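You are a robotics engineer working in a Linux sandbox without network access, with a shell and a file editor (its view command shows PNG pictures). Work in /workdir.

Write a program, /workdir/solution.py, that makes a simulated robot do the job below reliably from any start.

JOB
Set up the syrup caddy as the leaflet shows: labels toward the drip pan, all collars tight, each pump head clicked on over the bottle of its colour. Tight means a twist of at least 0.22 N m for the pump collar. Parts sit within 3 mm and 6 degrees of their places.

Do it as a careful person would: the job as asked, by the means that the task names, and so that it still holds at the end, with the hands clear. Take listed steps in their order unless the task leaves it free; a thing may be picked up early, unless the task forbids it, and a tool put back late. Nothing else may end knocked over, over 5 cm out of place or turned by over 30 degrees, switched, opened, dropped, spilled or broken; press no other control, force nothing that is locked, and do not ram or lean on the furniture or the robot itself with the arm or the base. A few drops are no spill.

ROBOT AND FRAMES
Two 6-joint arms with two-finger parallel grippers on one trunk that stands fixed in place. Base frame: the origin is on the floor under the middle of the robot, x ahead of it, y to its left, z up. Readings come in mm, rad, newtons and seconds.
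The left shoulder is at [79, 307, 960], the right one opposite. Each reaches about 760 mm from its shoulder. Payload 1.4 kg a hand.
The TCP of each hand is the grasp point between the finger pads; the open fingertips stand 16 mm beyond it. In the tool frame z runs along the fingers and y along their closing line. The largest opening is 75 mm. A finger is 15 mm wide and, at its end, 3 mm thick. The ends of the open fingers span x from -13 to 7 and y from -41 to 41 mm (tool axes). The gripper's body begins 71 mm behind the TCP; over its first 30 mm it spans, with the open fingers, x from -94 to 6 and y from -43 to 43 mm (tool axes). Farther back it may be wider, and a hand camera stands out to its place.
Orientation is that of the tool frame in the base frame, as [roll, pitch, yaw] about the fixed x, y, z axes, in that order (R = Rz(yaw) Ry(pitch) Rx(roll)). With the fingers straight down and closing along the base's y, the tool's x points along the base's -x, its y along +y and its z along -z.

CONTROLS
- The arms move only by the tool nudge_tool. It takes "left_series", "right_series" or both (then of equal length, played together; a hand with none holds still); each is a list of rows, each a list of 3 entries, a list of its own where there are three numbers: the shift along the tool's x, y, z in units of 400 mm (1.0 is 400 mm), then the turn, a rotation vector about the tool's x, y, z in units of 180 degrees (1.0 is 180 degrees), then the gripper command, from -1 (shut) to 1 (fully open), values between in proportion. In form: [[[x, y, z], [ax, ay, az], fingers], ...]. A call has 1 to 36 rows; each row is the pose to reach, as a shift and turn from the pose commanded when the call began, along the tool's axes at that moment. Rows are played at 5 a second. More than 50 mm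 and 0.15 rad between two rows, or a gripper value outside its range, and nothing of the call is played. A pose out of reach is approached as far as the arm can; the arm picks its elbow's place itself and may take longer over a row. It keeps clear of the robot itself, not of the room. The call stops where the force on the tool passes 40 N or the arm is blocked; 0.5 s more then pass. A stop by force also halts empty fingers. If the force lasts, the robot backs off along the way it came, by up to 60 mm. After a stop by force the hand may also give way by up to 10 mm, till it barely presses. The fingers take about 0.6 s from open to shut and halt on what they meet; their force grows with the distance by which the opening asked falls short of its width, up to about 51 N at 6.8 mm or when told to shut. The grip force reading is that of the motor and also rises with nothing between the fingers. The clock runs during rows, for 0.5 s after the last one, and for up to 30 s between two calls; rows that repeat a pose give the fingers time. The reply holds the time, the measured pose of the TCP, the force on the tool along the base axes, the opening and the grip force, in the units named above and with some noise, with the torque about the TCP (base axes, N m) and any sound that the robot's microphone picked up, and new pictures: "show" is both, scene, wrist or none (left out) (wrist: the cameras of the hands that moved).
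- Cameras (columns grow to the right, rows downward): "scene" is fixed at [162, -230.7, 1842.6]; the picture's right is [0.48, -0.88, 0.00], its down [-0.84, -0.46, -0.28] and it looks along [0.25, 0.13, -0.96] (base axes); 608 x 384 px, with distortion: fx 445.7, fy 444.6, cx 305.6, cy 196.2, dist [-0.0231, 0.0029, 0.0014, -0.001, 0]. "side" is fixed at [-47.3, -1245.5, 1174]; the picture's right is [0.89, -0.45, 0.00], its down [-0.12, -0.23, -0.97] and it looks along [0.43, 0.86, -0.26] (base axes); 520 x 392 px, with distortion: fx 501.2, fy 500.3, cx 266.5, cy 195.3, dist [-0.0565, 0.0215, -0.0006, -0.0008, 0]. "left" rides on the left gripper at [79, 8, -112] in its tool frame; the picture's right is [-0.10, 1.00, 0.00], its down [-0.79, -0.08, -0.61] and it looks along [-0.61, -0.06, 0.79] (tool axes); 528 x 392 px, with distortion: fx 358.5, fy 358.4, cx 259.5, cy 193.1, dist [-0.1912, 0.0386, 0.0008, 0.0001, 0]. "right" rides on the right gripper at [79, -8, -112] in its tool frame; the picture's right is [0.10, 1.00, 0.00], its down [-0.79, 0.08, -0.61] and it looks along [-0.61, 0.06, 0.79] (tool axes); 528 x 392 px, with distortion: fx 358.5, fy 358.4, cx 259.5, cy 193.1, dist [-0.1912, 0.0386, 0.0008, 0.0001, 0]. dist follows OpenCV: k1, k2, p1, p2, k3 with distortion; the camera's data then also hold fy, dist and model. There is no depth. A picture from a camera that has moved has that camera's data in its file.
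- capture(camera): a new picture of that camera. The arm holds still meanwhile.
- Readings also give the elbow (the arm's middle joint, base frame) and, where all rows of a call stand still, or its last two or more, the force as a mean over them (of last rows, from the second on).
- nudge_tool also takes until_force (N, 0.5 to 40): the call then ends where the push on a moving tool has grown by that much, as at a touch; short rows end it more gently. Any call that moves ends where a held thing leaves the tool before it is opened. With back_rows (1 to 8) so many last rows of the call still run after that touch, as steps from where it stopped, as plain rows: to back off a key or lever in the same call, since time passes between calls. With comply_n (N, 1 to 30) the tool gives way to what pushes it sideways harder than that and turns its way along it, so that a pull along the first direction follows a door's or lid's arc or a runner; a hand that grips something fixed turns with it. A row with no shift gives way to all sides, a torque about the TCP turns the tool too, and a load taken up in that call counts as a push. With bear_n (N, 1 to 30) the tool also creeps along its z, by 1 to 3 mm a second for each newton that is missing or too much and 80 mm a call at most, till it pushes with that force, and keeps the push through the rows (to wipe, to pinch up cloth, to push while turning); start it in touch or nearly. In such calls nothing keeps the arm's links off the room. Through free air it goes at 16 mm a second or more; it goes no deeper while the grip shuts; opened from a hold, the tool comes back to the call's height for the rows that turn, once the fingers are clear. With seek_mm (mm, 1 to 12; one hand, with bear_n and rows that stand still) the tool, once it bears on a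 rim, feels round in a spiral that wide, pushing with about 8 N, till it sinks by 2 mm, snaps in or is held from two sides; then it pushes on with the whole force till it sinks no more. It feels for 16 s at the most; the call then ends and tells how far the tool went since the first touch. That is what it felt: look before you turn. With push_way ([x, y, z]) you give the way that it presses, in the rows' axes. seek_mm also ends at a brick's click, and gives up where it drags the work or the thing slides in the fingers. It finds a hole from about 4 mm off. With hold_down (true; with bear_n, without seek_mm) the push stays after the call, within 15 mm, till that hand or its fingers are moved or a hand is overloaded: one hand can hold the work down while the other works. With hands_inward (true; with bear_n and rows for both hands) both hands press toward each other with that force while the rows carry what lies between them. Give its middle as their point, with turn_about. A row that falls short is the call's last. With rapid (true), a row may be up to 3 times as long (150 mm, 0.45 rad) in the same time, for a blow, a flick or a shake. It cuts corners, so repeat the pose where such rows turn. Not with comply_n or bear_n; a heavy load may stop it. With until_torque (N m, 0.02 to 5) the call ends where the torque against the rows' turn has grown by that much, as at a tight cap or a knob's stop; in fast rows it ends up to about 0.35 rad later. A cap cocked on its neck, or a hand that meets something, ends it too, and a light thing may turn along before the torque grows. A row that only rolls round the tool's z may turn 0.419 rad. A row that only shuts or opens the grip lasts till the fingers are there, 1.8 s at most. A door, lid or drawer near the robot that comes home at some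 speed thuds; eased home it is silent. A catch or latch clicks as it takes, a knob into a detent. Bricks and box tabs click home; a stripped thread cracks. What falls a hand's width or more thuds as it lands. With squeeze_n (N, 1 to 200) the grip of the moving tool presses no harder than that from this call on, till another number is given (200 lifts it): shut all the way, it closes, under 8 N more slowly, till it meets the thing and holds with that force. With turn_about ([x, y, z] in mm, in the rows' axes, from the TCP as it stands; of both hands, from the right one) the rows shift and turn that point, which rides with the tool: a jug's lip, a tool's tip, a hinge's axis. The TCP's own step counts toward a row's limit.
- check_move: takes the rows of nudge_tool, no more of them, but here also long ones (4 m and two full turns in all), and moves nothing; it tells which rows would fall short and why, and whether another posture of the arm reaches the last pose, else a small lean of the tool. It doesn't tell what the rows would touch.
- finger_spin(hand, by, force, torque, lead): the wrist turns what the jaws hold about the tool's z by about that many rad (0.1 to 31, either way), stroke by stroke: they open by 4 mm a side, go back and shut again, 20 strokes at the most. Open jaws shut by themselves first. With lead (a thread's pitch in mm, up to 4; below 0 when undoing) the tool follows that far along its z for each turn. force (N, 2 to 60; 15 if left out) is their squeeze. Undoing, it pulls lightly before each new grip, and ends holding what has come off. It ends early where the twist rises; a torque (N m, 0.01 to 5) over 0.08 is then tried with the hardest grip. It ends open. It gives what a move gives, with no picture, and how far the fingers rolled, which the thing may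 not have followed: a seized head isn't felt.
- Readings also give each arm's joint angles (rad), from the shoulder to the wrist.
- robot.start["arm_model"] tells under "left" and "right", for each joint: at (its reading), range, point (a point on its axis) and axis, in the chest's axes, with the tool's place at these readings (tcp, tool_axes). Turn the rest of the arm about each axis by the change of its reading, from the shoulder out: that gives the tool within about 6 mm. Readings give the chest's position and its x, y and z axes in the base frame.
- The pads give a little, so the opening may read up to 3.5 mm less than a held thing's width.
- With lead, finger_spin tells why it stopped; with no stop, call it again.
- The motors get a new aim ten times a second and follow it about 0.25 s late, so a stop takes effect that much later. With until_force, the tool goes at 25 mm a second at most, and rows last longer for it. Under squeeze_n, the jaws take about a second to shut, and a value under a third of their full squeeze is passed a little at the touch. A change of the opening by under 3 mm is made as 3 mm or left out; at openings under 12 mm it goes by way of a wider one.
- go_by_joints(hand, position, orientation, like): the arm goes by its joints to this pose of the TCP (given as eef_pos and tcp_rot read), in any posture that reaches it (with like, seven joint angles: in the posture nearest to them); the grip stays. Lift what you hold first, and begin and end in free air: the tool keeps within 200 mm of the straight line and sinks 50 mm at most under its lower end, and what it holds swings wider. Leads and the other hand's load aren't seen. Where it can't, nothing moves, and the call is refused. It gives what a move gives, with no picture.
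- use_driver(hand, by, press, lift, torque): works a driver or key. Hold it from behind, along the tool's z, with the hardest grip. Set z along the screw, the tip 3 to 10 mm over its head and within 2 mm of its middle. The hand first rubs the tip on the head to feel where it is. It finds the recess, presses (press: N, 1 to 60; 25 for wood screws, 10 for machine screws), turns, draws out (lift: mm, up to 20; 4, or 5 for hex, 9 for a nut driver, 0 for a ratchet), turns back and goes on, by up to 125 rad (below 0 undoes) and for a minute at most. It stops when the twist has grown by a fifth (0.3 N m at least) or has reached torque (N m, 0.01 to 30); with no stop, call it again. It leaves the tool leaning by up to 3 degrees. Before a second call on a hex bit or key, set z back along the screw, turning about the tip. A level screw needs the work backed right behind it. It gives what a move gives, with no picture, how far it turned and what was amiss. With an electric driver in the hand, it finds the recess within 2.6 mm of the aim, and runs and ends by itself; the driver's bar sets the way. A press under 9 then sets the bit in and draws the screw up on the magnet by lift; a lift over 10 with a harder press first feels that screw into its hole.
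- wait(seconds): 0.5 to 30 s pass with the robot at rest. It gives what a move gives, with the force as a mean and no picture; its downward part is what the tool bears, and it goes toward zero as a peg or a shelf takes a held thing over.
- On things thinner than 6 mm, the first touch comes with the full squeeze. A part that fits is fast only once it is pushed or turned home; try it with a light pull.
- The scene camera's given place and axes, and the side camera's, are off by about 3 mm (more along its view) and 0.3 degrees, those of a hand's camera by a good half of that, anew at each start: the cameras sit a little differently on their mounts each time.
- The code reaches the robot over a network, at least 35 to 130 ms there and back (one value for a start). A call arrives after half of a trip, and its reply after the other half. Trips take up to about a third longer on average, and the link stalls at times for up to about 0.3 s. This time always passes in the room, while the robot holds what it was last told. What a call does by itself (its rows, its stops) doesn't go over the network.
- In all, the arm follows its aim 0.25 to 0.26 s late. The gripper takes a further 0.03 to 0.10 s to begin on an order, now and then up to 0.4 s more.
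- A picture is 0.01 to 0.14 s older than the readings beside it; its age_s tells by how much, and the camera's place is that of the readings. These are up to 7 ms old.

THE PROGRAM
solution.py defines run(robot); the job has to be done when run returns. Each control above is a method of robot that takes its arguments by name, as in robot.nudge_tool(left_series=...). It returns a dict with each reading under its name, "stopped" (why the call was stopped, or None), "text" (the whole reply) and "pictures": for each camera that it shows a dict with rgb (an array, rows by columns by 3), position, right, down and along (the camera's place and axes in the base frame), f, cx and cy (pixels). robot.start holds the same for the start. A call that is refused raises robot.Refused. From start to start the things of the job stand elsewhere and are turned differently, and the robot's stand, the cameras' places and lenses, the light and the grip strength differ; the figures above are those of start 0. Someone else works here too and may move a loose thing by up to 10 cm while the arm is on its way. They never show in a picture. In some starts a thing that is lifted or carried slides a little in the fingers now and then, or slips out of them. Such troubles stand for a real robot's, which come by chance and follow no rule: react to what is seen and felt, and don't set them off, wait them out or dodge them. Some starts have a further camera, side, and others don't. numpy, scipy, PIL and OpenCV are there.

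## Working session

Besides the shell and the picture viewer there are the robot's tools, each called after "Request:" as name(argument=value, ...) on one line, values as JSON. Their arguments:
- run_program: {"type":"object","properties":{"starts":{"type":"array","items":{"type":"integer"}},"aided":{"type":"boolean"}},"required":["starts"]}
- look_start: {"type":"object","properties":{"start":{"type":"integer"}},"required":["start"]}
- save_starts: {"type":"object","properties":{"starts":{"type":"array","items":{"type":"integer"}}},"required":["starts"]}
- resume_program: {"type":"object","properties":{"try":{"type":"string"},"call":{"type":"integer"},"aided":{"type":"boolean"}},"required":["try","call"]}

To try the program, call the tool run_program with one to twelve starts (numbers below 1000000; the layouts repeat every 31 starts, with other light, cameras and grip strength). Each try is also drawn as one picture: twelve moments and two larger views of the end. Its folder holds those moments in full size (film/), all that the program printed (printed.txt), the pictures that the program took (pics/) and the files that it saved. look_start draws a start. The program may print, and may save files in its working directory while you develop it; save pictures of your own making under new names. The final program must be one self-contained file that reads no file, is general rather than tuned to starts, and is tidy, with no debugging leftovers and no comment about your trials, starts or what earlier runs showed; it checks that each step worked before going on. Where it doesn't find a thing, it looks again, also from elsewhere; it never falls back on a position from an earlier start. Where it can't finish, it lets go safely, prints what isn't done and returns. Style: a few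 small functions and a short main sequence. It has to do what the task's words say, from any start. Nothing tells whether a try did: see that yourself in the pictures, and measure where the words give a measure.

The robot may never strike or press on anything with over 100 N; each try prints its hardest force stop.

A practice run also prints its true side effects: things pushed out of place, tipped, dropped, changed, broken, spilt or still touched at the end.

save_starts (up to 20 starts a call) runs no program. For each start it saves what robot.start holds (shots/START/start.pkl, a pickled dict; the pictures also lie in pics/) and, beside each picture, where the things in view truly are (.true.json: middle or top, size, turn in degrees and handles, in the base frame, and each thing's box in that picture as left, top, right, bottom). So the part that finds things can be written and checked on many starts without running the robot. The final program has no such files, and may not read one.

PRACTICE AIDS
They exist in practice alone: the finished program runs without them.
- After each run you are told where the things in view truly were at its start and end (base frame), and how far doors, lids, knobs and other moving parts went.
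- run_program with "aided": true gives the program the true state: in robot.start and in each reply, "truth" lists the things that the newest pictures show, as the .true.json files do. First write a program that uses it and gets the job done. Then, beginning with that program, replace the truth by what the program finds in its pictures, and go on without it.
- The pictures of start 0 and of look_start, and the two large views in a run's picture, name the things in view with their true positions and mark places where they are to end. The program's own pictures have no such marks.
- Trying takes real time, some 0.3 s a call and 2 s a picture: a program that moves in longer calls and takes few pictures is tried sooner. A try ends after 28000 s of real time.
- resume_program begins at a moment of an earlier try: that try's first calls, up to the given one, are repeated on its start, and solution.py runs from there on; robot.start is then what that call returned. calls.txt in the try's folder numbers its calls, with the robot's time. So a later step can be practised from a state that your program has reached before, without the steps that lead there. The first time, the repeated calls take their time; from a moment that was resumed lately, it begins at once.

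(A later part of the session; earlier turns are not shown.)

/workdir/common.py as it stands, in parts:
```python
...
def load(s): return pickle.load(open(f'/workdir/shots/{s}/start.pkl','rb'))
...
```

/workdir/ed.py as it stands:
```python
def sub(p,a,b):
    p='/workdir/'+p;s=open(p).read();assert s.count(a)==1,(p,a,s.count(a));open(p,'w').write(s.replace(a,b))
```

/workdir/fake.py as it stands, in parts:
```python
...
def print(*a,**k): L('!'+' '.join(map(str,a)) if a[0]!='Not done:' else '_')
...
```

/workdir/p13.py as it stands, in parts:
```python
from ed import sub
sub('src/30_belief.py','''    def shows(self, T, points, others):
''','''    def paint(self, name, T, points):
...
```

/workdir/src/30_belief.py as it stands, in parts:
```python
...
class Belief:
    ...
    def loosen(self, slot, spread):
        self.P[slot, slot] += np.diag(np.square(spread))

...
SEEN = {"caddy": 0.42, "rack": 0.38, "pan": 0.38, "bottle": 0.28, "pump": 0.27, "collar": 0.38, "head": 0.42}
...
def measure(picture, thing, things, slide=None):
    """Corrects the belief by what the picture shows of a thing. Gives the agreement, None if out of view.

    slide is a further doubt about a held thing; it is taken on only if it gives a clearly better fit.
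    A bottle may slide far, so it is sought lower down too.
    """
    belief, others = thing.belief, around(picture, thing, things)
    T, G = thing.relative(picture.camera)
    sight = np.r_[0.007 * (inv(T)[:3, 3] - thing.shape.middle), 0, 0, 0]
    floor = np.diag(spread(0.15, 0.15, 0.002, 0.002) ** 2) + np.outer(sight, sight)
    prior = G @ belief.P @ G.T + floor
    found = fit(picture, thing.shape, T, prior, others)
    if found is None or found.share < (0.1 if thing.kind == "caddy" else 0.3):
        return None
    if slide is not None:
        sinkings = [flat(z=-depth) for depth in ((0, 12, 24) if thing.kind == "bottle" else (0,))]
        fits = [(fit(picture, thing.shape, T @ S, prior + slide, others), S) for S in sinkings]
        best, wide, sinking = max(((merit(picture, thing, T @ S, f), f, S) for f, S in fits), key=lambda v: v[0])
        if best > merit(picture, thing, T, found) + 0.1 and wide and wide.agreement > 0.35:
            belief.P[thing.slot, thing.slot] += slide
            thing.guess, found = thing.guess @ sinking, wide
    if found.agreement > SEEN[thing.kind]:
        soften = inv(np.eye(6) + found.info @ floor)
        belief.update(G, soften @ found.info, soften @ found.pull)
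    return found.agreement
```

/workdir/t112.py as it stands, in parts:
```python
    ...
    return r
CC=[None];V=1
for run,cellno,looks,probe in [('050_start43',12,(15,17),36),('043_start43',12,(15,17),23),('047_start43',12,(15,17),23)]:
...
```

```bash
cd /workdir && cat > p17.py <<'EOF'
from ed import sub
sub('src/30_belief.py','''    if found.agreement > SEEN[thing.kind]:
        soften''','''    if found.agreement > SEEN[thing.kind]:
        if thing.kind == "pan" and thing.base is thing:  # its bars look alike, so along it the pan is no landmark
            belief.loosen(thing.slot, [10, 0, 0, 0, 0, 0])
        soften''')
EOF
python3 p17.py && python3 t112.py 2>&1 | cut -c1-200
```

```text
050_start43
   15 pan sd [2.7 3.  1.1]
      caddy 0.76 moved [-0.4 -6.1 -2.3] caddy moved [-0.4 -6.1 -2.3]
      pan 0.77 moved [ 7.3 -3.8 -1.2] caddy moved [-3.9  2.1 -2.3]
      collar 0.42 moved [ 0.4 -0.3 -0.4] caddy moved [0.4 0.1 0.2]
      collar 0.69 moved [ 0.1 -0.   0. ] caddy moved [0. 0. 0.]
   bars 0.0
   17 pan sd [0.9 0.9 0.8]
      pan 0.84 moved [-0.1 -1.3  0.1] caddy moved [-0.2  1.3  0.8]
   bars 0.0
  caddy err (np.float64(0.7229197567912061), array([7.3, 3.4, 0.6]))
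043_start43
   15 pan sd [2.7 3.  1. ]
      caddy 0.68 moved [-0.3 -6.2 -2.2] caddy moved [-0.3 -6.2 -2.2]
      pan 0.63 moved [ 7.4 -2.9 -0.9] caddy moved [-2.9  1.6 -1.8]
      collar 0.34 moved [-0.  0.  0.] caddy moved [-0.  0.  0.]
      collar 0.68 moved [ 0.3  0.1 -0. ] caddy moved [-0.  0. -0.]
   bars -11.0
   17 pan sd [0.9 1.1 0.8]
      pan 0.80 moved [ 0.4 -2.3  0. ] caddy moved [-1.4  1.9  0.6]
      red head 0.93 moved [2.  4.  0.4] caddy moved [4.2 1.8 0.9]
   bars 0.0
  caddy err (np.float64(0.5348629355860743), array([ 5.9, -0.2,  4.4]))
047_start43
   15 pan sd [2.7 3.  1.1]
      caddy 0.75 moved [ 0.  -6.1 -2.4] caddy moved [ 0.  -6.1 -2.4]
      pan 0.78 moved [ 7.4 -4.  -1.4] caddy moved [-4.2  2.2 -2.5]
      collar 0.39 moved [ 0.4 -0.4 -0.5] caddy moved [0.5 0.1 0.2]
      collar 0.71 moved [0.1 0.  0. ] caddy moved [0. 0. 0.]
   bars -0.0
   17 pan sd [0.9 1.  0.8]
      pan 0.83 moved [ 0.1 -1.2  0.2] caddy moved [-0.1  1.2  0.9]
   bars -0.0
  caddy err (np.float64(0.5625316648484202), array([ 7.6, -0.1,  4.7]))
```

```bash
cd /workdir && python3 - <<'EOF'
import pickle,numpy as np,collections
R=pickle.load(open('/workdir/t111.pkl','rb'))
for lo,hi in((0,.15),(.15,.2),(.2,.24),(.24,.28),(.28,.35),(.35,.5),(.5,2)):
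    v=[r for r in R if lo<=r[3]<hi];print(lo,hi,len(v),'held',sum(r[5] for r in v),'off>3',sum(np.linalg.norm(r[4])>3 for r in v),'offy>3',sum(abs(r[4][1])>3 for r in v),'med agr %.2f'%np.median([r[1] for r in v]))
print(collections.Counter((r[0].split('/')[1],r[5]) for r in R if r[3]<0.24))
EOF
sed 's/^CC=\[None\];V=1/CC=[None];V=1\nimport inspect\nsrc=open("src\/30_belief.py").read();i=src.index("def measure");exec(src[i:].replace("0.1 if thing.kind","0.24 if thing.kind").replace("def measure","def real_measure"))/' t112.py > t113.py; python3 t113.py | cut -c1-160
```

```text
0 0.15 27 held 3 off>3 8 offy>3 4 med agr 0.71
0.15 0.2 39 held 13 off>3 9 offy>3 2 med agr 0.71
0.2 0.24 45 held 7 off>3 10 offy>3 8 med agr 0.67
0.24 0.28 65 held 36 off>3 24 offy>3 1 med agr 0.65
0.28 0.35 239 held 173 off>3 26 offy>3 2 med agr 0.76
0.35 0.5 127 held 7 off>3 17 offy>3 2 med agr 0.72
0.5 2 351 held 0 off>3 12 offy>3 0 med agr 0.75
Counter({('038_start243', False): 10, ('038_start240', False): 7, ('038_start238', False): 5, ('038_start238', True): 4, ('038_start240', True): 4, ('043_start48', False): 4, ('041_start45', False): 3, ('041_start46', False): 3, ('041_start52', False): 3, ('042_start54', False): 3, ('043_start45', False): 3, ('046_start45', False): 3, ('046_start56', False): 3, ('047_start56', False): 3, ('048_start45', False): 3, ('038_start243', True): 2, ('041_start46', True): 2, ('041_start57', False): 2, ('041_start60', False): 2, ('042_start45', False): 2, ('043_start54', False): 2, ('046_start253', False): 2, ('046_start55', False): 2, ('047_start45', False): 2, ('047_start59', False): 2, ('048_start53', False): 2, ('048_start55', False): 2, ('050_start43', False): 2, ('050_start55', False): 2, ('038_start244', True): 1, ('038_start244', False): 1, ('041_start45',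 True): 1, ('041_start52', True): 1, ('042_start45', True): 1, ('042_start46', False): 1, ('042_start46', True): 1, ('042_start47', True): 1, ('042_start47', False): 1, ('043_start43', False): 1, ('043_start45', True): 1, ('043_start46', False): 1, ('043_start48', True): 1, ('044_start46', False): 1, ('046_start45', True): 1, ('047_start43', False): 1, ('047_start45', True): 1, ('047_start53', False): 1, ('047_start61', False): 1, ('048_start43', False): 1, ('048_start45', True): 1, ('050_start53', False): 1})
050_start43
   15 pan sd [2.7 3.  1.1]
      pan 0.89 moved [ 7.8 -0.3 -0.5] caddy moved [ 0.1  0.4 -0.3]
      collar 0.69 moved [-0.  -1.2 -1.1] caddy moved [ 1.   0.1 -0.8]
   bars 0.0
   17 pan sd [0.9 0.9 0.8]
      pan 0.84 moved [ 0.4 -0.1 -0.4] caddy moved [-0.1  0.1 -0.2]
   bars 0.0
  caddy err (np.float64(0.7227169274813966), array([3. , 1.6, 0.3]))
043_start43
   15 pan sd [2.7 3.  1. ]
      pan 0.88 moved [-2.2 -1.3 -0.6] caddy moved [ 1.4  1.8 -0.4]
      red head 0.92 moved [-0.3 -1.1 -0.7] caddy moved [-1.  -0.6 -0.9]
      collar 0.68 moved [-0.1 -0.1  0.1] caddy moved [ 0. -0.  0.]
   bars 0.0
   17 pan sd [0.9 0.9 0.8]
      pan 0.83 moved [ 0.3  0.4 -0.3] caddy moved [ 0.6 -0.2 -0.3]
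      red head 0.93 moved [-0.4 -0.3  0.3] caddy moved [-0.5 -0.1  0.3]
   bars 0.0
  caddy err (np.float64(0.5362970087802104), array([ 4.5, -1.9,  4.8]))
047_start43
   15 pan sd [2.7 3.  1.1]
      pan 0.88 moved [ 7.7 -0.3 -0.7] caddy moved [-0.3  0.4 -0.5]
      collar 0.70 moved [ 0.5 -1.5 -1.1] caddy moved [ 1.5  0.4 -0.7]
   bars -0.0
   17 pan sd [0.9 1.  0.8]
      pan 0.83 moved [ 0.6 -0.1 -0.3] caddy moved [ 0.1  0.1 -0.2]
   bars -0.0
  caddy err (np.float64(0.5580711371803257), array([ 2.9, -1.8,  5.1]))
```

```bash
cd /workdir && ls && wc -l src/*.py && cat src/85_recover.py
```

```text
__pycache__
both.sh
cal009.pkl
common.py
dbg.py
dbg_run.py
e1.py
e10.py
e11.py
e12.py
e13.py
e2.py
e3.py
e4.py
e5.py
e6.py
e7.py
e8.py
e9.py
e_bar.py
e_dip.py
e_drop.py
e_fall.py
e_grate.py
e_jit.py
e_label.py
e_p238.py
e_pan.py
e_right.py
e_short.py
e_slide.py
ed.py
f.sh
fake.py
fault.py
k0.py
kin.py
lib0.py
load.py
mk.sh
mont.py
old
p1.py
p10.py
p11.py
p12.py
p13.py
p14.py
p15.py
p16.py
p17.py
p2.py
p3.py
p4.py
p5.py
p6.py
p7.py
p8.py
p9.py
pair0.pkl
pair1.pkl
pans.pkl
pans_res.pkl
pics
refit.py
runs
shots
show.py
solution.py
src
start0
t1.py
t10.py
t100.py
t101.py
t102.py
t103.py
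t104.py
t105.py
t106.py
t107.py
t108.py
t109.py
t11.py
t110.py
t111.pkl
t111.py
t112.py
t113.py
t12.py
t13.py
t14.py
t15.py
t16.py
t17.py
t18.py
t19.py
t2.py
t20.py
t21.py
t22.py
t23.py
t24.py
t25.py
t26.py
t27.py
t28.py
t29.py
t3.py
t30.py
t31.py
t32.py
t33.py
t34.py
t35.py
t36.py
t37.py
t38.py
t39.py
t4.py
t40.py
t41.py
t42.py
t43.py
t44.py
t45.py
t46.py
t47.py
t48.py
t49.py
t5.py
t50.py
t51.py
t52.py
t53.py
t54.py
t55.py
t56.py
t57.py
t58.py
t59.py
t6.py
t60.py
t61.py
t62.py
t63.py
t7.py
t70.py
t71.py
t72.py
t73.py
t74.py
t75.py
t76.py
t77.py
t78.py
t79.py
t8.py
t80.py
t81.py
t82.py
t83.py
t84.py
t85.py
t86.py
t87.py
t88.py
t89.py
t9.py
t90.py
t91.py
t92.py
t93.py
t94.py
t95.py
t96.py
t97.py
t98.py
t99.py
t9lib.py
v206.png
v70.png
view
vis.py
zoom.py
   130 src/10_geometry.py
   146 src/20_shapes.py
   299 src/30_belief.py
   200 src/40_find.py
   168 src/50_arm.py
   119 src/60_plan.py
   257 src/70_cell.py
   125 src/75_moves.py
   581 src/80_steps.py
    87 src/85_recover.py
    85 src/90_main.py
  2197 total
# ---------------------------------------------------------------- after a mishap

def leave_here(cell, arm):
    """Lowers the held part to what lies under it and lets go of it."""
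    thing, path = arm.held, [shifted(arm.pose(), -UP * by) for by in range(0, 400, 2)]
    balls = np.vstack([hand_balls(arm.opening), load_balls(thing, thing.local())])
    arm.glide([path[np.argmax(clearance(cell.obstacles(thing), path, balls) < 2)]], 8)
    thing.lose()
    open_and_withdraw(arm, arm.opening + 8)


def put_away(cell, arm):
    """Puts the held part down again, upright if its grip allows that, and a little high if the fingers need it."""
    thing, obstacles = arm.held, cell.obstacles(arm.held)
    for form in FORMS[thing.kind]:
        places = resting_places(cell, thing, form)
        for gap in (0, 4):
            best = cheapest(stance(arm, thing, inv(thing.local()), shifted(place, UP * gap), height, obstacles,
                                   arm.opening + 14) for place, height in places)
            if best and best[1] is not None:
                return put_down(cell, arm, best[1])
    leave_here(cell, arm)


def rise(cell, arm):
    """Draws a hand that is down among the parts back and up, as far as that is free."""
    start, balls = arm.pose(), hand_balls(arm.opening)
    path = [backed_off(start, by) for by in range(15, 151, 15)]
    free = (clearance(cell.obstacles(arm.held), path, balls) > 3) & [arm.slack(T) > 0.06 for T in path]
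    reach = np.argmin(np.r_[free, False])
    if reach and start[2, 3] < TABLE + 220:
        arm.glide([path[reach - 1]], 20)


def free_hands(cell):
    """Gets the hands empty and clear of the parts after a step has failed."""
    for arm in cell.arms:
        if arm.held and not gripped(arm, arm.held):
            arm.held.lose()
            arm.held = None
        if arm.grip == -1 and not arm.held:
            open_and_withdraw(arm, arm.opening + 12)
    if cell.active and len(cell.things) < len(cell.parts):
        rise(cell, cell.active)
    for arm in cell.arms:
        if arm.held:
            locate(cell, cell.caddy)
            locate(cell, cell.rack)
            put_away(cell, arm)


def find_lost(cell):
    for thing in cell.parts:
        locate(cell, thing)


def shove(cell, pan, goal):
    """Presses the finger tips on the pan's top and slides it to a level pose."""
    top = flat(*carry(pan.pose(), UP * 18), yaw_of(pan.pose()))
    goal = min((goal, goal @ quarter(2)), key=lambda T: norm(T[:3, :3] - top[:3, :3]))
    touches = [by_tip((0, 0, 0), 90 * DEG, tilt * DEG) for tilt in range(0, 45, 10)]
    _, place, arm, touch = cheapest((*stance(arm, pan, touch, top, 0, cell.obstacles(pan), 60), arm, touch)
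                                    for arm in cell.arms for touch in touches)
    if place is None:
        raise Failed("no hand can get at the pan")
    start, end = place @ touch, goal @ flat(z=18) @ inv(top) @ place @ touch
    reach_for(cell, arm, pan, lambda: shifted(start, UP * 3), 60)
    arm.press(start, -4 * UP)
    arm.follow(arm.line([end], 2), 3 * unit((end - start)[:3, 3]) - 4 * UP)
    pan.put(goal, spread(6, 3, 0.02, 0.04))
    open_and_withdraw(arm, 60)
    view_pan(cell)


def free_pan(cell):
    """If the caddy or the rack keeps the fingers from the pan, shoves it to its recess or into the open."""
    pan, fixed = cell.pan, [(t.shape, t.pose()) for t in (cell.caddy, cell.rack)]

    def gap(T):
        return cell.room(carry(T, pan.shape.footprint), fixed)

    view_pan(cell)
    if not sits(pan, cell.caddy, flat(*RECESS)) and gap(on_table(pan.pose())) < 20 and not picks_of(cell, pan):
        aside = max((on_table(pan.pose()) @ flat(0, y) for y in (-25, 25)), key=gap)
        shove(cell, pan, cell.caddy.pose() @ flat(*RECESS) if pan.parent else aside)
```

```bash
cd /workdir && cat src/70_cell.py src/30_belief.py
```

```text
# ---------------------------------------------------------------- the robot at the table

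TABLE_TOP = Shape([box(600, 0, TABLE - 100, TABLE, 500, 900)])
BODY = Shape([box(40, 0, 700, 856, 130, 433), box(-20, 0, 800, 2000, 43, 43, 43)]
             + [box(60, y, 800, 1250, 58, 58, 58) for y in (-300, 300)])
LEAFLETS = Shape([box(10, 0, 0, 290, 10, 700), box(-20, 0, 240, 290, 40, 700)])
RACK_HOLES = [flat(x, 0, 12) for x in (-60, 0, 60)]
SLIDE = np.diag(np.square([6, 0.3, 6, 0.01, 0.2, 0.01]))
TABLE_DEPTH, TABLE_WIDTH = 380, 645
LONG = ("caddy", "rack", "pan")  # a close picture shows too little of these to tell where they have gone
FOUND = {"caddy": 0.95, "rack": 0.85, "pan": 0.95, "bottle": 0.75, "pump": 0.95, "collar": 1.15, "head": 0.85}


class Cell:
    """The two arms and what is known of the parts."""

    def __init__(self, robot):
        self.robot, self.belief = robot, Belief()
        self.arms, self.active = [Arm(robot, side, self.belief) for side in SIDES], None
        self.camera = Frame(self.belief, camera_pose(robot.start["pictures"]["scene"]), spread(4, 5, 0.007, 0.007))
        self.caddy, self.rack, self.pan = (Thing(self.belief, kind) for kind in ("caddy", "rack", "pan"))
        self.bottles, self.heads = ([Thing(self.belief, kind, c) for c in POCKETS] for kind in ("bottle", "head"))
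        self.collars, self.pumps = ([Thing(self.belief, kind) for _ in POCKETS] for kind in ("collar", "pump"))
        self.parts = [self.caddy, self.rack, self.pan, *self.bottles, *self.heads, *self.collars, *self.pumps]
        for pump, hole in zip(self.pumps, RACK_HOLES):
            pump.put(hole, spread(1.5, 1, 0.02, 0), self.rack)
        self.low, self.high, self.sides = np.array([150.0, -600.0]), np.array([750.0, 600.0]), None

    @property
    def things(self):
        return [t for t in self.parts if not t.lost]

    def obstacles(self, *without):
        return [(t.shape, t.pose()) for t in self.things if t not in without] + [
            (LEAFLETS, pose(rot([0, 0.25, 0]), (self.high[0], 0, TABLE))), (BODY, np.eye(4)),
            (TABLE_TOP, np.eye(4))]

    def room(self, points, obstacles):
        """How far a cloud of points stays from obstacles and from the table's front and back."""
        gaps = [points[..., 0] - self.low[0] + 8, self.high[0] - points[..., 0] + 10]
        return np.min(gaps + [shape.distance(carry(inv(T), points)) for shape, T in obstacles], (0, -1))

    def overview(self):
        """A picture of the whole table, with the arms out of the way."""
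        self.retire()
        picture = Picture(self.robot.capture(camera="scene")["pictures"]["scene"], self.camera)
        balance(picture, self.things)
        return picture

    def spot(self, picture, thing, forms, near=None):
        """Seeks a part on the table in some forms, near a place or anywhere, and takes it to be where it shows.

        A pan that has fallen may lie on other things, and then looks less like itself.
        """
        low, high = (self.low, self.high) if near is None else np.clip([near - 125, near + 125], self.low, self.high)
        aslant = thing is self.pan and thing.last_place is not None
        others = [t for t in self.things if not t.rests_on(thing) and not aslant]
        standing = [(t.shape, t.pose()) for t in others]
        group = [t for t in self.parts if t.rests_on(thing)]
        found = [v for form in forms for v in find(picture, form, group, around(picture, thing, others), low, high)
                 if v[0] > FOUND[thing.kind] - 0.3 * aslant
                 and self.room(carry(v[2], SHAPES[form].footprint), standing) > -5 - 40 * aslant]
        _, form, T = max(found, key=lambda v: v[0], default=(0, None, None))
        if form and (thing.lost or form != thing.form or norm(T[:2, 3] - thing.pose()[:2, 3]) > 4):
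            thing.put(T, spread(12, 0.3, 0.002, 0.1))
            thing.form, thing.faces = form, np.zeros(4)
            self.belief.update(thing.relative(picture.camera)[1], np.diag([0.16, 0.16, 0, 0, 0, 100]), np.zeros(6))
            thing.agreement = measure(picture, thing, self.things)

    def look(self, arm):
        """Takes a hand picture, measures everything in it and seeks what is no longer in its place."""
        picture = arm.picture()
        for thing in self.things:
            grip = adjoint(inv(thing.local()))
            thing.agreement = measure(picture, thing, self.things, grip @ SLIDE @ grip.T if thing is arm.held else None)
        balance(picture, self.things)
        for thing in self.things:
            if thing.parent is None and thing.kind not in LONG and (thing.agreement or 1) < 0.43:
                self.spot(picture, thing, [thing.form], thing.pose()[:2, 3])
        if self.pan.parent is None and (self.pan.agreement or 0) > 0.45:
            match_ends(picture, self.pan, self.things, 1)
        for bottle in self.bottles:
            if not bottle.lost and not bottle.toppled and (bottle.agreement or 0) > 0.4:
                read_faces(picture, bottle, self.things)
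        return picture

    def travel(self, arm, goal, opening=None):
        if self.active is not arm:
            self.retire()
        self.active = arm
        if opening is not None and abs(opening - arm.opening) > 2:
            arm.fingers(opening)
        arm.glide(route(arm, goal, self.obstacles(arm.held)), 25 if arm.held else 40)

    def park(self, arm):
        aside = pointing((210, 495 * arm.s, 1010), 52 * DEG * arm.s, 0.2)
        arm.glide(route(arm, aside, self.obstacles(arm.held)), 25 if arm.held else 45)

    def retire(self):
        if self.active:
            self.park(self.active)
        self.active = None


def waypoints(s, start, goal):
    """Poses above both ends of a way, above the joints' way between them, and before the shoulder."""
    found = [pointing((330, 230 * s, z), -0.25 * s, 0.3) for z in (960, 1030)]
    for T in (start, goal):
        inward = unit(np.r_[[60, 300 * s] - T[:2, 3], 0])
        steps = [(0, 0), (60, 0), (130, 0), (60, 80), (60, -80)]
        found += [shifted(T, UP * up + inward * back + np.cross(UP, inward) * aside)
                  for up in (0, 40, 80, 130, 190) for back, aside in steps][1:]
    for q in np.linspace(inverse(s, start), inverse(s, goal), 4):
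        found += [forward(s, q - [0, up, 0, 0, 0, 0])[0] for up in (0.15, 0.35)]
    return found


def detour(nodes, penalty):
    """The cheapest way from the first pose to the second by way of others; legs are checked as they come up."""
    places, turns = np.array([T[:3, 3] for T in nodes]), np.array([T[:3, :3].ravel() for T in nodes])
    cost = 3 + np.hypot(norm(places - places[:, None], axis=2) / 12, norm(turns - turns[:, None], axis=2) * 12)
    unchecked = np.ones(cost.shape, bool)
    for _ in range(900):
        total, before = dijkstra(cost, indices=0, return_predecessors=True)
        way = [1]
        while way[0]:
            way.insert(0, before[way[0]])
        legs = [leg for leg in zip(way, way[1:]) if unchecked[leg]]
        if total[1] > 220:
            break
        if not legs:
            return [nodes[k] for k in way[1:]]
        for i, j in legs:
            cost[i, j] += penalty(between(nodes[i], nodes[j], 12, 0.06))
            unchecked[i, j] = False
    raise Failed("there is no free way for the hand")


def route(arm, goal, obstacles):
    """Poses through which the hand and its load get to the goal with room to spare."""
    start, balls = arm.pose(), hand_balls(arm.opening)
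    if arm.held:
        balls = np.vstack([balls, load_balls(arm.held, arm.held.local())])
    ends = clearance(obstacles, [start, goal], balls)
    least = min(0.07, arm.slack(start), arm.slack(goal)) - 0.01

    def penalty(path):
        if min(arm.slack(T) for T in path[::2]) < least:
            return 1e4
        places = np.array([T[:3, 3] for T in path])
        need = np.minimum(22, np.minimum(*[gap - 2 + 0.25 * norm(places - T[:3, 3], axis=1)
                                           for gap, T in zip(ends, (start, goal))]))
        return 15 * max(0, (need - clearance(obstacles, path, balls)).max())

    if penalty(between(start, goal, 12, 0.06)) == 0:
        return [goal]
    return detour([start, goal] + [T for T in waypoints(arm.s, start, goal) if penalty([T]) < 90], penalty)


# ---------------------------------------------------------------- looking round

def viewpoints(cell, target, distance, arms):
    """Poses (cost, arm, pose) from which a hand's camera sees a target just above the fingers."""
    found, obstacles = [], cell.obstacles()
    for arm in arms:
        ahead = np.arctan2(target[1] - 300 * arm.s, target[0] - 60)
        sight = arm.camera.guess[:3, 3] + distance * np.array([-np.sin(0.35), 0, np.cos(0.35)])
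        for aside in np.arange(-120, 121, 20) * DEG:
            for tilt in np.arange(0, 61, 10) * DEG:
                T = pointing(target, ahead + aside, tilt) @ pose(None, -sight)
                cost = strain(arm, [T]) + abs(aside) / 2 + abs(tilt - 0.3) + (arm is not cell.active) / 2
                if cost < np.inf and T[2, 3] > TABLE + 150 and clearance(obstacles, [T], hand_balls(75))[0] > 25:
                    found.append((cost, arm, T))
    return sorted(found, key=lambda v: v[0])


def look_at(cell, target, distance, arms=None):
    views = viewpoints(cell, target, distance, arms or [arm for arm in cell.arms if not arm.held])
    if not views:
        raise Failed("no hand gets a view of the place")
    cell.travel(*views[0][1:], 75)
    return cell.look(views[0][1])


def look_in_seat(cell, thing, parent, T):
    """Looks whether a part that was lost over a seat is in that seat."""
    locate(cell, parent)
    if norm((parent.pose() @ T)[:2, 3] - thing.last_place) < 30:
        thing.put(T, spread(2, 2, 0.02, 0.1), parent)
        look_at(cell, carry(thing.pose(), thing.shape.middle), 280)
        if thing.agreement is None or thing.missing:
            thing.lose()


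def search_table(cell, thing):
    """Seeks a part with the scene camera, then with the hands from place to place; it may have fallen over."""
    fallen = thing.last_place is not None
    forms = [form for form in FORMS[thing.kind] if form != "pump"] if fallen else [thing.kind]
    cell.spot(cell.overview(), thing, forms)
    places = [(cell.low[0] + x, y) for y in np.linspace(cell.low[1] + 60, 420, 6) for x in (100, 280)]
    for place in [thing.last_place] * fallen + places:
        if thing.lost:
            cell.spot(look_at(cell, np.r_[place, TABLE], 340), thing, forms, np.array(place))
    if thing.lost:
        raise Failed(f"the {thing.name} is nowhere to be seen")
    if fallen and thing.kind in ("collar", "head"):
        cell.spot(look_at(cell, thing.pose()[:3, 3], 320), thing, forms, thing.pose()[:2, 3])


def locate(cell, thing):
    """Seeks a part that is lost: in the seats that it was last taken from or to, then on the table."""
    if thing.lost and thing.parent:
        locate(cell, thing.parent)
    for seat in thing.seats[-2:]:
        if thing.lost:
            look_in_seat(cell, thing, *seat)
    if thing.lost:
        search_table(cell, thing)


def calibrate(cell, arm):
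    """Learns the errors of an arm from views of the caddy and of the parts near the arm."""
    loose = np.array([t.pose()[:3, 3] for t in cell.things if t.parent is None and t is not cell.rack])
    nearest = loose[np.argsort(np.abs(loose[:, 1] - 300 * arm.s))[:4]].mean(0)
    for target, distance in ((cell.caddy.pose()[:3, 3], 380), (nearest, 320)):
        views = viewpoints(cell, target, distance, [arm])
        for _, _, T in views[:16:5]:
            cell.travel(arm, T, 75)
            before, picture = (cell.belief.x.copy(), cell.belief.P.copy()), arm.picture()
            for thing in sorted(cell.things, key=lambda t: norm(t.pose()[:3, 3] - target) - t.shape.radius):
                thing.agreement = measure(picture, thing, cell.things)
            if np.median([t.agreement for t in cell.things if t.agreement is not None] or 0) > 0.42:
                balance(picture, cell.things)
                break
            cell.belief.x, cell.belief.P = before


def survey(cell):
    """Finds the parts and the bounds of the table, and calibrates the arms."""
    for arm in cell.arms:
        cell.park(arm)
    picture = cell.overview()
    cell.low[0] = front_edge(picture)
    cell.high[0] = cell.low[0] + TABLE_DEPTH
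    for thing in cell.parts:
        if thing.lost and not thing.parent:
            cell.spot(picture, thing, [thing.kind])
        if thing is cell.rack and not thing.lost:
            cell.low[1] = thing.pose()[1, 3] - 30
    locate(cell, cell.caddy)
    for arm in cell.arms:
        calibrate(cell, arm)
    for thing in cell.parts:
        locate(cell, thing)
    cell.sides = cell.rack.pose()[1, 3] + np.array([10, TABLE_WIDTH])


# ---------------------------------------------------------------- what is known, and how well

class Belief:
    """A Kalman filter over slots of six numbers each."""

    def __init__(self, slots=30):
        self.x, self.P = np.zeros(6 * slots), np.zeros((6 * slots, 6 * slots))
        self.free = [slice(6 * k, 6 * k + 6) for k in range(slots)]

    def slot(self, spread):
        slot = self.free.pop()
        self.fade(slot, spread, 0)
        return slot

    def fade(self, slot, spread, keep):
        """Keeps that share of what is known of a slot; the rest falls back to zero with that spread."""
        self.x[slot] *= keep
        self.P[slot] *= keep
        self.P[:, slot] *= keep
        self.loosen(slot, np.multiply(spread, np.sqrt(1 - keep ** 2)))

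    def loosen(self, slot, spread):
        self.P[slot, slot] += np.diag(np.square(spread))

    def update(self, G, info, pull):
        """Takes in a measurement of G x, given by its information matrix and vector."""
        PG = self.P @ G.T
        gain = PG @ inv(np.eye(6) + info @ G @ PG)
        self.x += gain @ pull
        self.P -= gain @ info @ PG.T
        self.P = (self.P + self.P.T) / 2


def spread(place, height, lean, yaw):
    return np.array([place, place, height, lean, lean, yaw])


class Frame:
    """A frame whose pose on its parent (or in the base frame) is estimated."""

    def __init__(self, belief, T, doubt, parent=None):
        self.belief, self.slot, self.guess, self.parent = belief, belief.slot(doubt), T, parent
        self.table = np.array([0.07, -0.17, 5.05])

    @property
    def lost(self):
        return self.guess is None or bool(self.parent and self.parent.lost)

    def put(self, T, doubt, parent=None):
        self.guess, self.parent = T, parent
        self.belief.fade(self.slot, doubt, 0)

    def local(self):
        return self.guess @ twist(self.belief.x[self.slot])

    def pose(self):
        return self.parent.pose() @ self.local() if self.parent else self.local()

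    def jacobian(self):
        J = self.parent.jacobian() if self.parent else np.zeros((6, len(self.belief.x)))
        J[:, self.slot] += adjoint(self.pose())
        return J

    def relative(self, other):
        """The pose in another frame, and how a small twist of it depends on the belief."""
        T = self.pose()
        return inv(other.pose()) @ T, adjoint(inv(T)) @ (self.jacobian() - other.jacobian())


SEEN = {"caddy": 0.42, "rack": 0.38, "pan": 0.38, "bottle": 0.28, "pump": 0.27, "collar": 0.38, "head": 0.42}


class Thing(Frame):
    def __init__(self, belief, kind, colour=None):
        super().__init__(belief, None, np.zeros(6))
        self.kind, self.form, self.colour = kind, kind, colour
        self.name = f"{colour} {kind}" if colour else kind
        self.last_place = self.agreement = None
        self.seats, self.faces, self.clicked, self.caution = [], np.zeros(4), False, 4

    @property
    def shape(self):
        return SHAPES["squeezed bottle" if self.kind == "bottle" and isinstance(self.parent, Arm) else self.form]

    @property
    def toppled(self):
        return self.form != self.kind

    @property
    def base(self):
        """The part that stands on the table and bears this one."""
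        return self.parent.base if isinstance(self.parent, Thing) else self

    @property
    def missing(self):
        """Whether the last picture showed its place without it."""
        return self.agreement is not None and self.agreement < SEEN[self.kind]

    def note_seat(self):
        if isinstance(self.parent, Thing):
            self.seats.append((self.parent, self.local()))

    def lose(self):
        self.note_seat()
        self.last_place = self.pose()[:2, 3]
        self.guess = self.parent = self.agreement = None
        self.form = self.kind

    def rests_on(self, other):
        return self is other or isinstance(self.parent, Thing) and self.parent.rests_on(other)


# ---------------------------------------------------------------- measuring in pictures

FINGER = np.array([[6.5, 0, 15], [6.5, 3, 15], [-4, 0, 15], [-4, 3, 15], [7, 0, -62], [7, 26, -50], [7, 25, -70],
                   [-52, 0, -34], [-52, 14, -34], [-62, 0, -62]], float)
BODY_AND_NECK = [np.array([[x, y, z] for x in (-5, 5) for y in (-5, 5) for z in heights], float)
                 for heights in ((82, 86, 90), (116, 120, 124))]
Fit = namedtuple("Fit", "twist info pull agreement share")


def sample(image, uv):
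    uv = uv.astype(np.float32)
    return cv2.remap(image, uv[..., 0], uv[..., 1], cv2.INTER_LINEAR, borderMode=cv2.BORDER_REPLICATE)


def blur(image, sigma):
    return cv2.GaussianBlur(image, (0, 0), sigma)


def camera_pose(data):
    return pose(Rotation.from_matrix(np.c_[data["right"], data["down"], data["along"]]).as_matrix(), data["position"])


class Picture:
    def __init__(self, data, camera, opening=None):
        """A picture from the camera's frame; a hand's picture has the fingers in it at that opening."""
        self.data, self.camera = data, camera
        self.light = blur((data["rgb"].astype(np.float32) / 255 + 0.01) ** 2.2, 0.7)
        self.gain = 26 / (blur(self.light.mean(2), 4) + 0.006) ** 0.7
        self.clear = np.zeros(self.gain.shape, np.uint8)
        self.clear[3:-3, 3:-3] = 1
        if opening is not None:
            self.mask_fingers(opening)
        gx, gy = (cv2.Sobel(self.light, -1, k, 1 - k) * self.gain[..., None] / 8 for k in (1, 0))
        xx, xy, yy = (blur((a * b).sum(2), 0.6) for a, b in ((gx, gx), (gx, gy), (gy, gy)))
        self.grain = np.dstack([xx - yy, 2 * xy]) * (self.clear / (xx + yy + 2.5))[..., None]

    @cached_property
    def paints(self):
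        return paints(self)

    def mask_fingers(self, opening):
        hand = np.zeros_like(self.clear)
        hand[int(self.data["cy"] + 105):] = 1
        for s in (-1, 1):
            uv = self.pixels(carry(inv(self.camera.local()), (FINGER + [0, opening / 2, 0]) * [1, s, 1]))
            cv2.fillConvexPoly(hand, cv2.convexHull(uv.astype(np.int32)), 1)
        self.clear[cv2.dilate(hand, np.ones((9, 9))) > 0] = 0

    def pixels(self, points):
        """Where points, given in the camera's frame, show."""
        d = self.data
        k1, k2, p1, p2, k3 = d["dist"]
        depth = np.maximum(points[..., 2], 1.0)
        x, y = points[..., 0] / depth, points[..., 1] / depth
        r = np.minimum(x * x + y * y, 1.6)
        g = 1 + r * (k1 + r * (k2 + r * k3))
        return np.stack([d["f"] * (x * g + 2 * p1 * x * y + p2 * (r + 2 * x * x)) + d["cx"],
                         d["fy"] * (y * g + p1 * (r + 2 * y * y) + 2 * p2 * x * y) + d["cy"]], -1)

    def read(self, image, uv):
        """The nearest pixels' values; outside the picture, those of its border."""
        h, w = self.clear.shape
        return image[np.clip(uv[..., 1] + 0.5, 0, h - 1).astype(int), np.clip(uv[..., 0] + 0.5, 0, w - 1).astype(int)]

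    def paint(self, name, T, points):
        """How much points of the frame T look like a colour or material."""
        return self.read(self.paints[name], self.pixels(carry(T, points)))

    def shows(self, T, points, others):
        """Which points of the frame T lie in the picture with nothing else before them."""
        seen = self.read(self.clear, self.pixels(carry(T, points))) > 0
        for shape, place in others:
            back = inv(place)
            seen[seen] = ~shape.hides(carry(back @ T, points[seen]), back[:3, 3])
        return seen

    def trace(self, shape, T, others, gap=2.0):
        """The shape's visible outline at the pose T in the camera's frame, about every gap pixels."""
        every = max(1, int(gap * norm(carry(T, shape.middle)) / self.data["f"] + 0.5))
        points, ways = shape.outline(inv(T)[:3, 3], every)
        seen = self.shows(T, points, others)
        points, ways = points[seen], ways[seen]
        uv = self.pixels(carry(T, points))
        along = unit(self.pixels(carry(T, points + 0.2 * ways)) - uv)
        flow = np.stack([(self.pixels(carry(T @ twist(d), points)) - uv) / d.sum()
                         for d in np.diag(spread(0.1, 0.1, 1e-3, 1e-3))], -1)
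        return uv, along[:, ::-1] * [-1, 1], flow, seen.mean() if len(seen) else 0

    def agreement(self, grain, uv, across):
        """From 0 for clutter toward 1 where the picture's edges run as the outline does."""
        g = self.read(grain, uv)
        return (g[..., 0] @ (across[:, 0] ** 2 - across[:, 1] ** 2) + g[..., 1] @ (2 * across.prod(1))) / len(across)

    def nearest_edges(self, uv, across, reach):
        """For each outline point, the offset of the likeliest edge across it and a weight."""
        s = np.arange(-reach - 1, reach + 1.01, 0.5)
        path = uv[:, None] + across[:, None] * s[:, None]
        along = across[:, None, ::-1] * [-1, 1]
        v = sum(sample(self.light, path + k * along) for k in (-1, 0, 1)) / 3
        g = norm(v[:, 2:] - v[:, :-2], axis=2) * self.read(self.gain, uv)[:, None]
        a, b, c = g[:, :-2], g[:, 1:-1], g[:, 2:]
        score = ((b >= a) & (b > c) & (b > 1.2)) * np.sqrt(b) * np.exp(-(s[2:-2] / reach) ** 2)
        best = np.arange(len(uv)), score.argmax(1)
        a, b, c = a[best], b[best], c[best]
        return s[2:-2][best[1]] + 0.25 * (a - c) / np.minimum(a - 2 * b + c, -1e-6), (score[best] > 0) * b / (b + 4)


def search(picture, uv, across, flow, prior):
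    """The twist, within the prior's doubt, that lays the outline best on the picture's edges."""
    every = 1 + len(uv) // 130
    uv, across, flow = uv[::every], across[::every], flow[::every]
    motion = np.einsum("nai,naj->ij", flow, flow) / len(uv)
    doubt = np.sqrt(np.trace(motion @ prior))
    rng, stiff, best = np.random.default_rng(0), inv(prior), np.zeros((1, 6))
    for size, count, sigma, keep in ((1e3, int(min(300 + 30 * doubt ** 2, 12000)), min(doubt / 2, 2.5), 30),
                                     (2.0, 1500, 1.2, 8), (0.8, 400, 0.5, 1)):
        root = np.linalg.cholesky(inv(stiff / 1.7 + motion / size ** 2))
        tries = np.vstack([best, best[rng.integers(len(best), size=count)] + rng.normal(size=(count, 6)) @ root.T])
        moved = uv + (tries @ flow.reshape(-1, 6).T).reshape(len(tries), -1, 2)
        score = picture.agreement(blur(picture.grain, max(sigma, 0.5)), moved, across)
        best = tries[np.argsort(0.004 * ((tries @ stiff) * tries).sum(1) - score)[:keep]]
    return best[0]


def fit(picture, shape, T, prior, others=()):
    """Fits a shape to the picture's edges near the pose T (camera's frame)."""
    uv, across, flow, _ = picture.trace(shape, T, others)
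    if len(uv) < 14:
        return None
    x, stiff = search(picture, uv, across, flow, prior), inv(prior)
    for reach in (3, 2, 1.5):
        uv, across, flow, share = picture.trace(shape, T @ twist(x), others)
        if len(uv) < 14:
            return None
        offset, weight = picture.nearest_edges(uv, across, reach)
        H = np.einsum("na,nai->ni", across, flow)
        offset = offset + H @ x
        for _ in range(5):
            w = weight / (1 + ((offset - H @ x) * 3 / reach) ** 2) ** 2 / (0.5 + len(uv) / 300)
            info, pull = H.T @ (H * w[:, None]), H.T @ (w * offset)
            x = np.linalg.solve(info + stiff, pull)
    return Fit(x, info, pull, picture.agreement(picture.grain, uv, across), share)


def around(picture, thing, things):
    """The shapes of the other things, with their poses in the camera's frame."""
    back = inv(picture.camera.pose())
    return [(t.shape, back @ t.pose()) for t in things if t is not thing]


def merit(picture, thing, T, found):
    """How good a fit near the pose T is; a bottle's colour also has to end at its shoulder."""
    if found and thing.kind == "bottle":
        body, neck = (picture.paint(thing.colour, T @ twist(found.twist), points) for points in BODY_AND_NECK)
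        return found.agreement + 0.3 * np.mean(body - neck)
    return found.agreement if found else 0


def measure(picture, thing, things, slide=None):
    """Corrects the belief by what the picture shows of a thing. Gives the agreement, None if out of view.

    slide is a further doubt about a held thing; it is taken on only if it gives a clearly better fit.
    A bottle may slide far, so it is sought lower down too.
    """
    belief, others = thing.belief, around(picture, thing, things)
    T, G = thing.relative(picture.camera)
    sight = np.r_[0.007 * (inv(T)[:3, 3] - thing.shape.middle), 0, 0, 0]
    floor = np.diag(spread(0.15, 0.15, 0.002, 0.002) ** 2) + np.outer(sight, sight)
    prior = G @ belief.P @ G.T + floor
    found = fit(picture, thing.shape, T, prior, others)
    if found is None or found.share < (0.1 if thing.kind == "caddy" else 0.3):
        return None
    if slide is not None:
        sinkings = [flat(z=-depth) for depth in ((0, 12, 24) if thing.kind == "bottle" else (0,))]
        fits = [(fit(picture, thing.shape, T @ S, prior + slide, others), S) for S in sinkings]
        best, wide, sinking = max(((merit(picture, thing, T @ S, f), f, S) for f, S in fits), key=lambda v: v[0])
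        if best > merit(picture, thing, T, found) + 0.1 and wide and wide.agreement > 0.35:
            belief.P[thing.slot, thing.slot] += slide
            thing.guess, found = thing.guess @ sinking, wide
    if found.agreement > SEEN[thing.kind]:
        if thing.kind == "pan" and thing.base is thing:  # its bars look alike, so along it the pan is no landmark
            belief.loosen(thing.slot, [10, 0, 0, 0, 0, 0])
        soften = inv(np.eye(6) + found.info @ floor)
        belief.update(G, soften @ found.info, soften @ found.pull)
    return found.agreement
```

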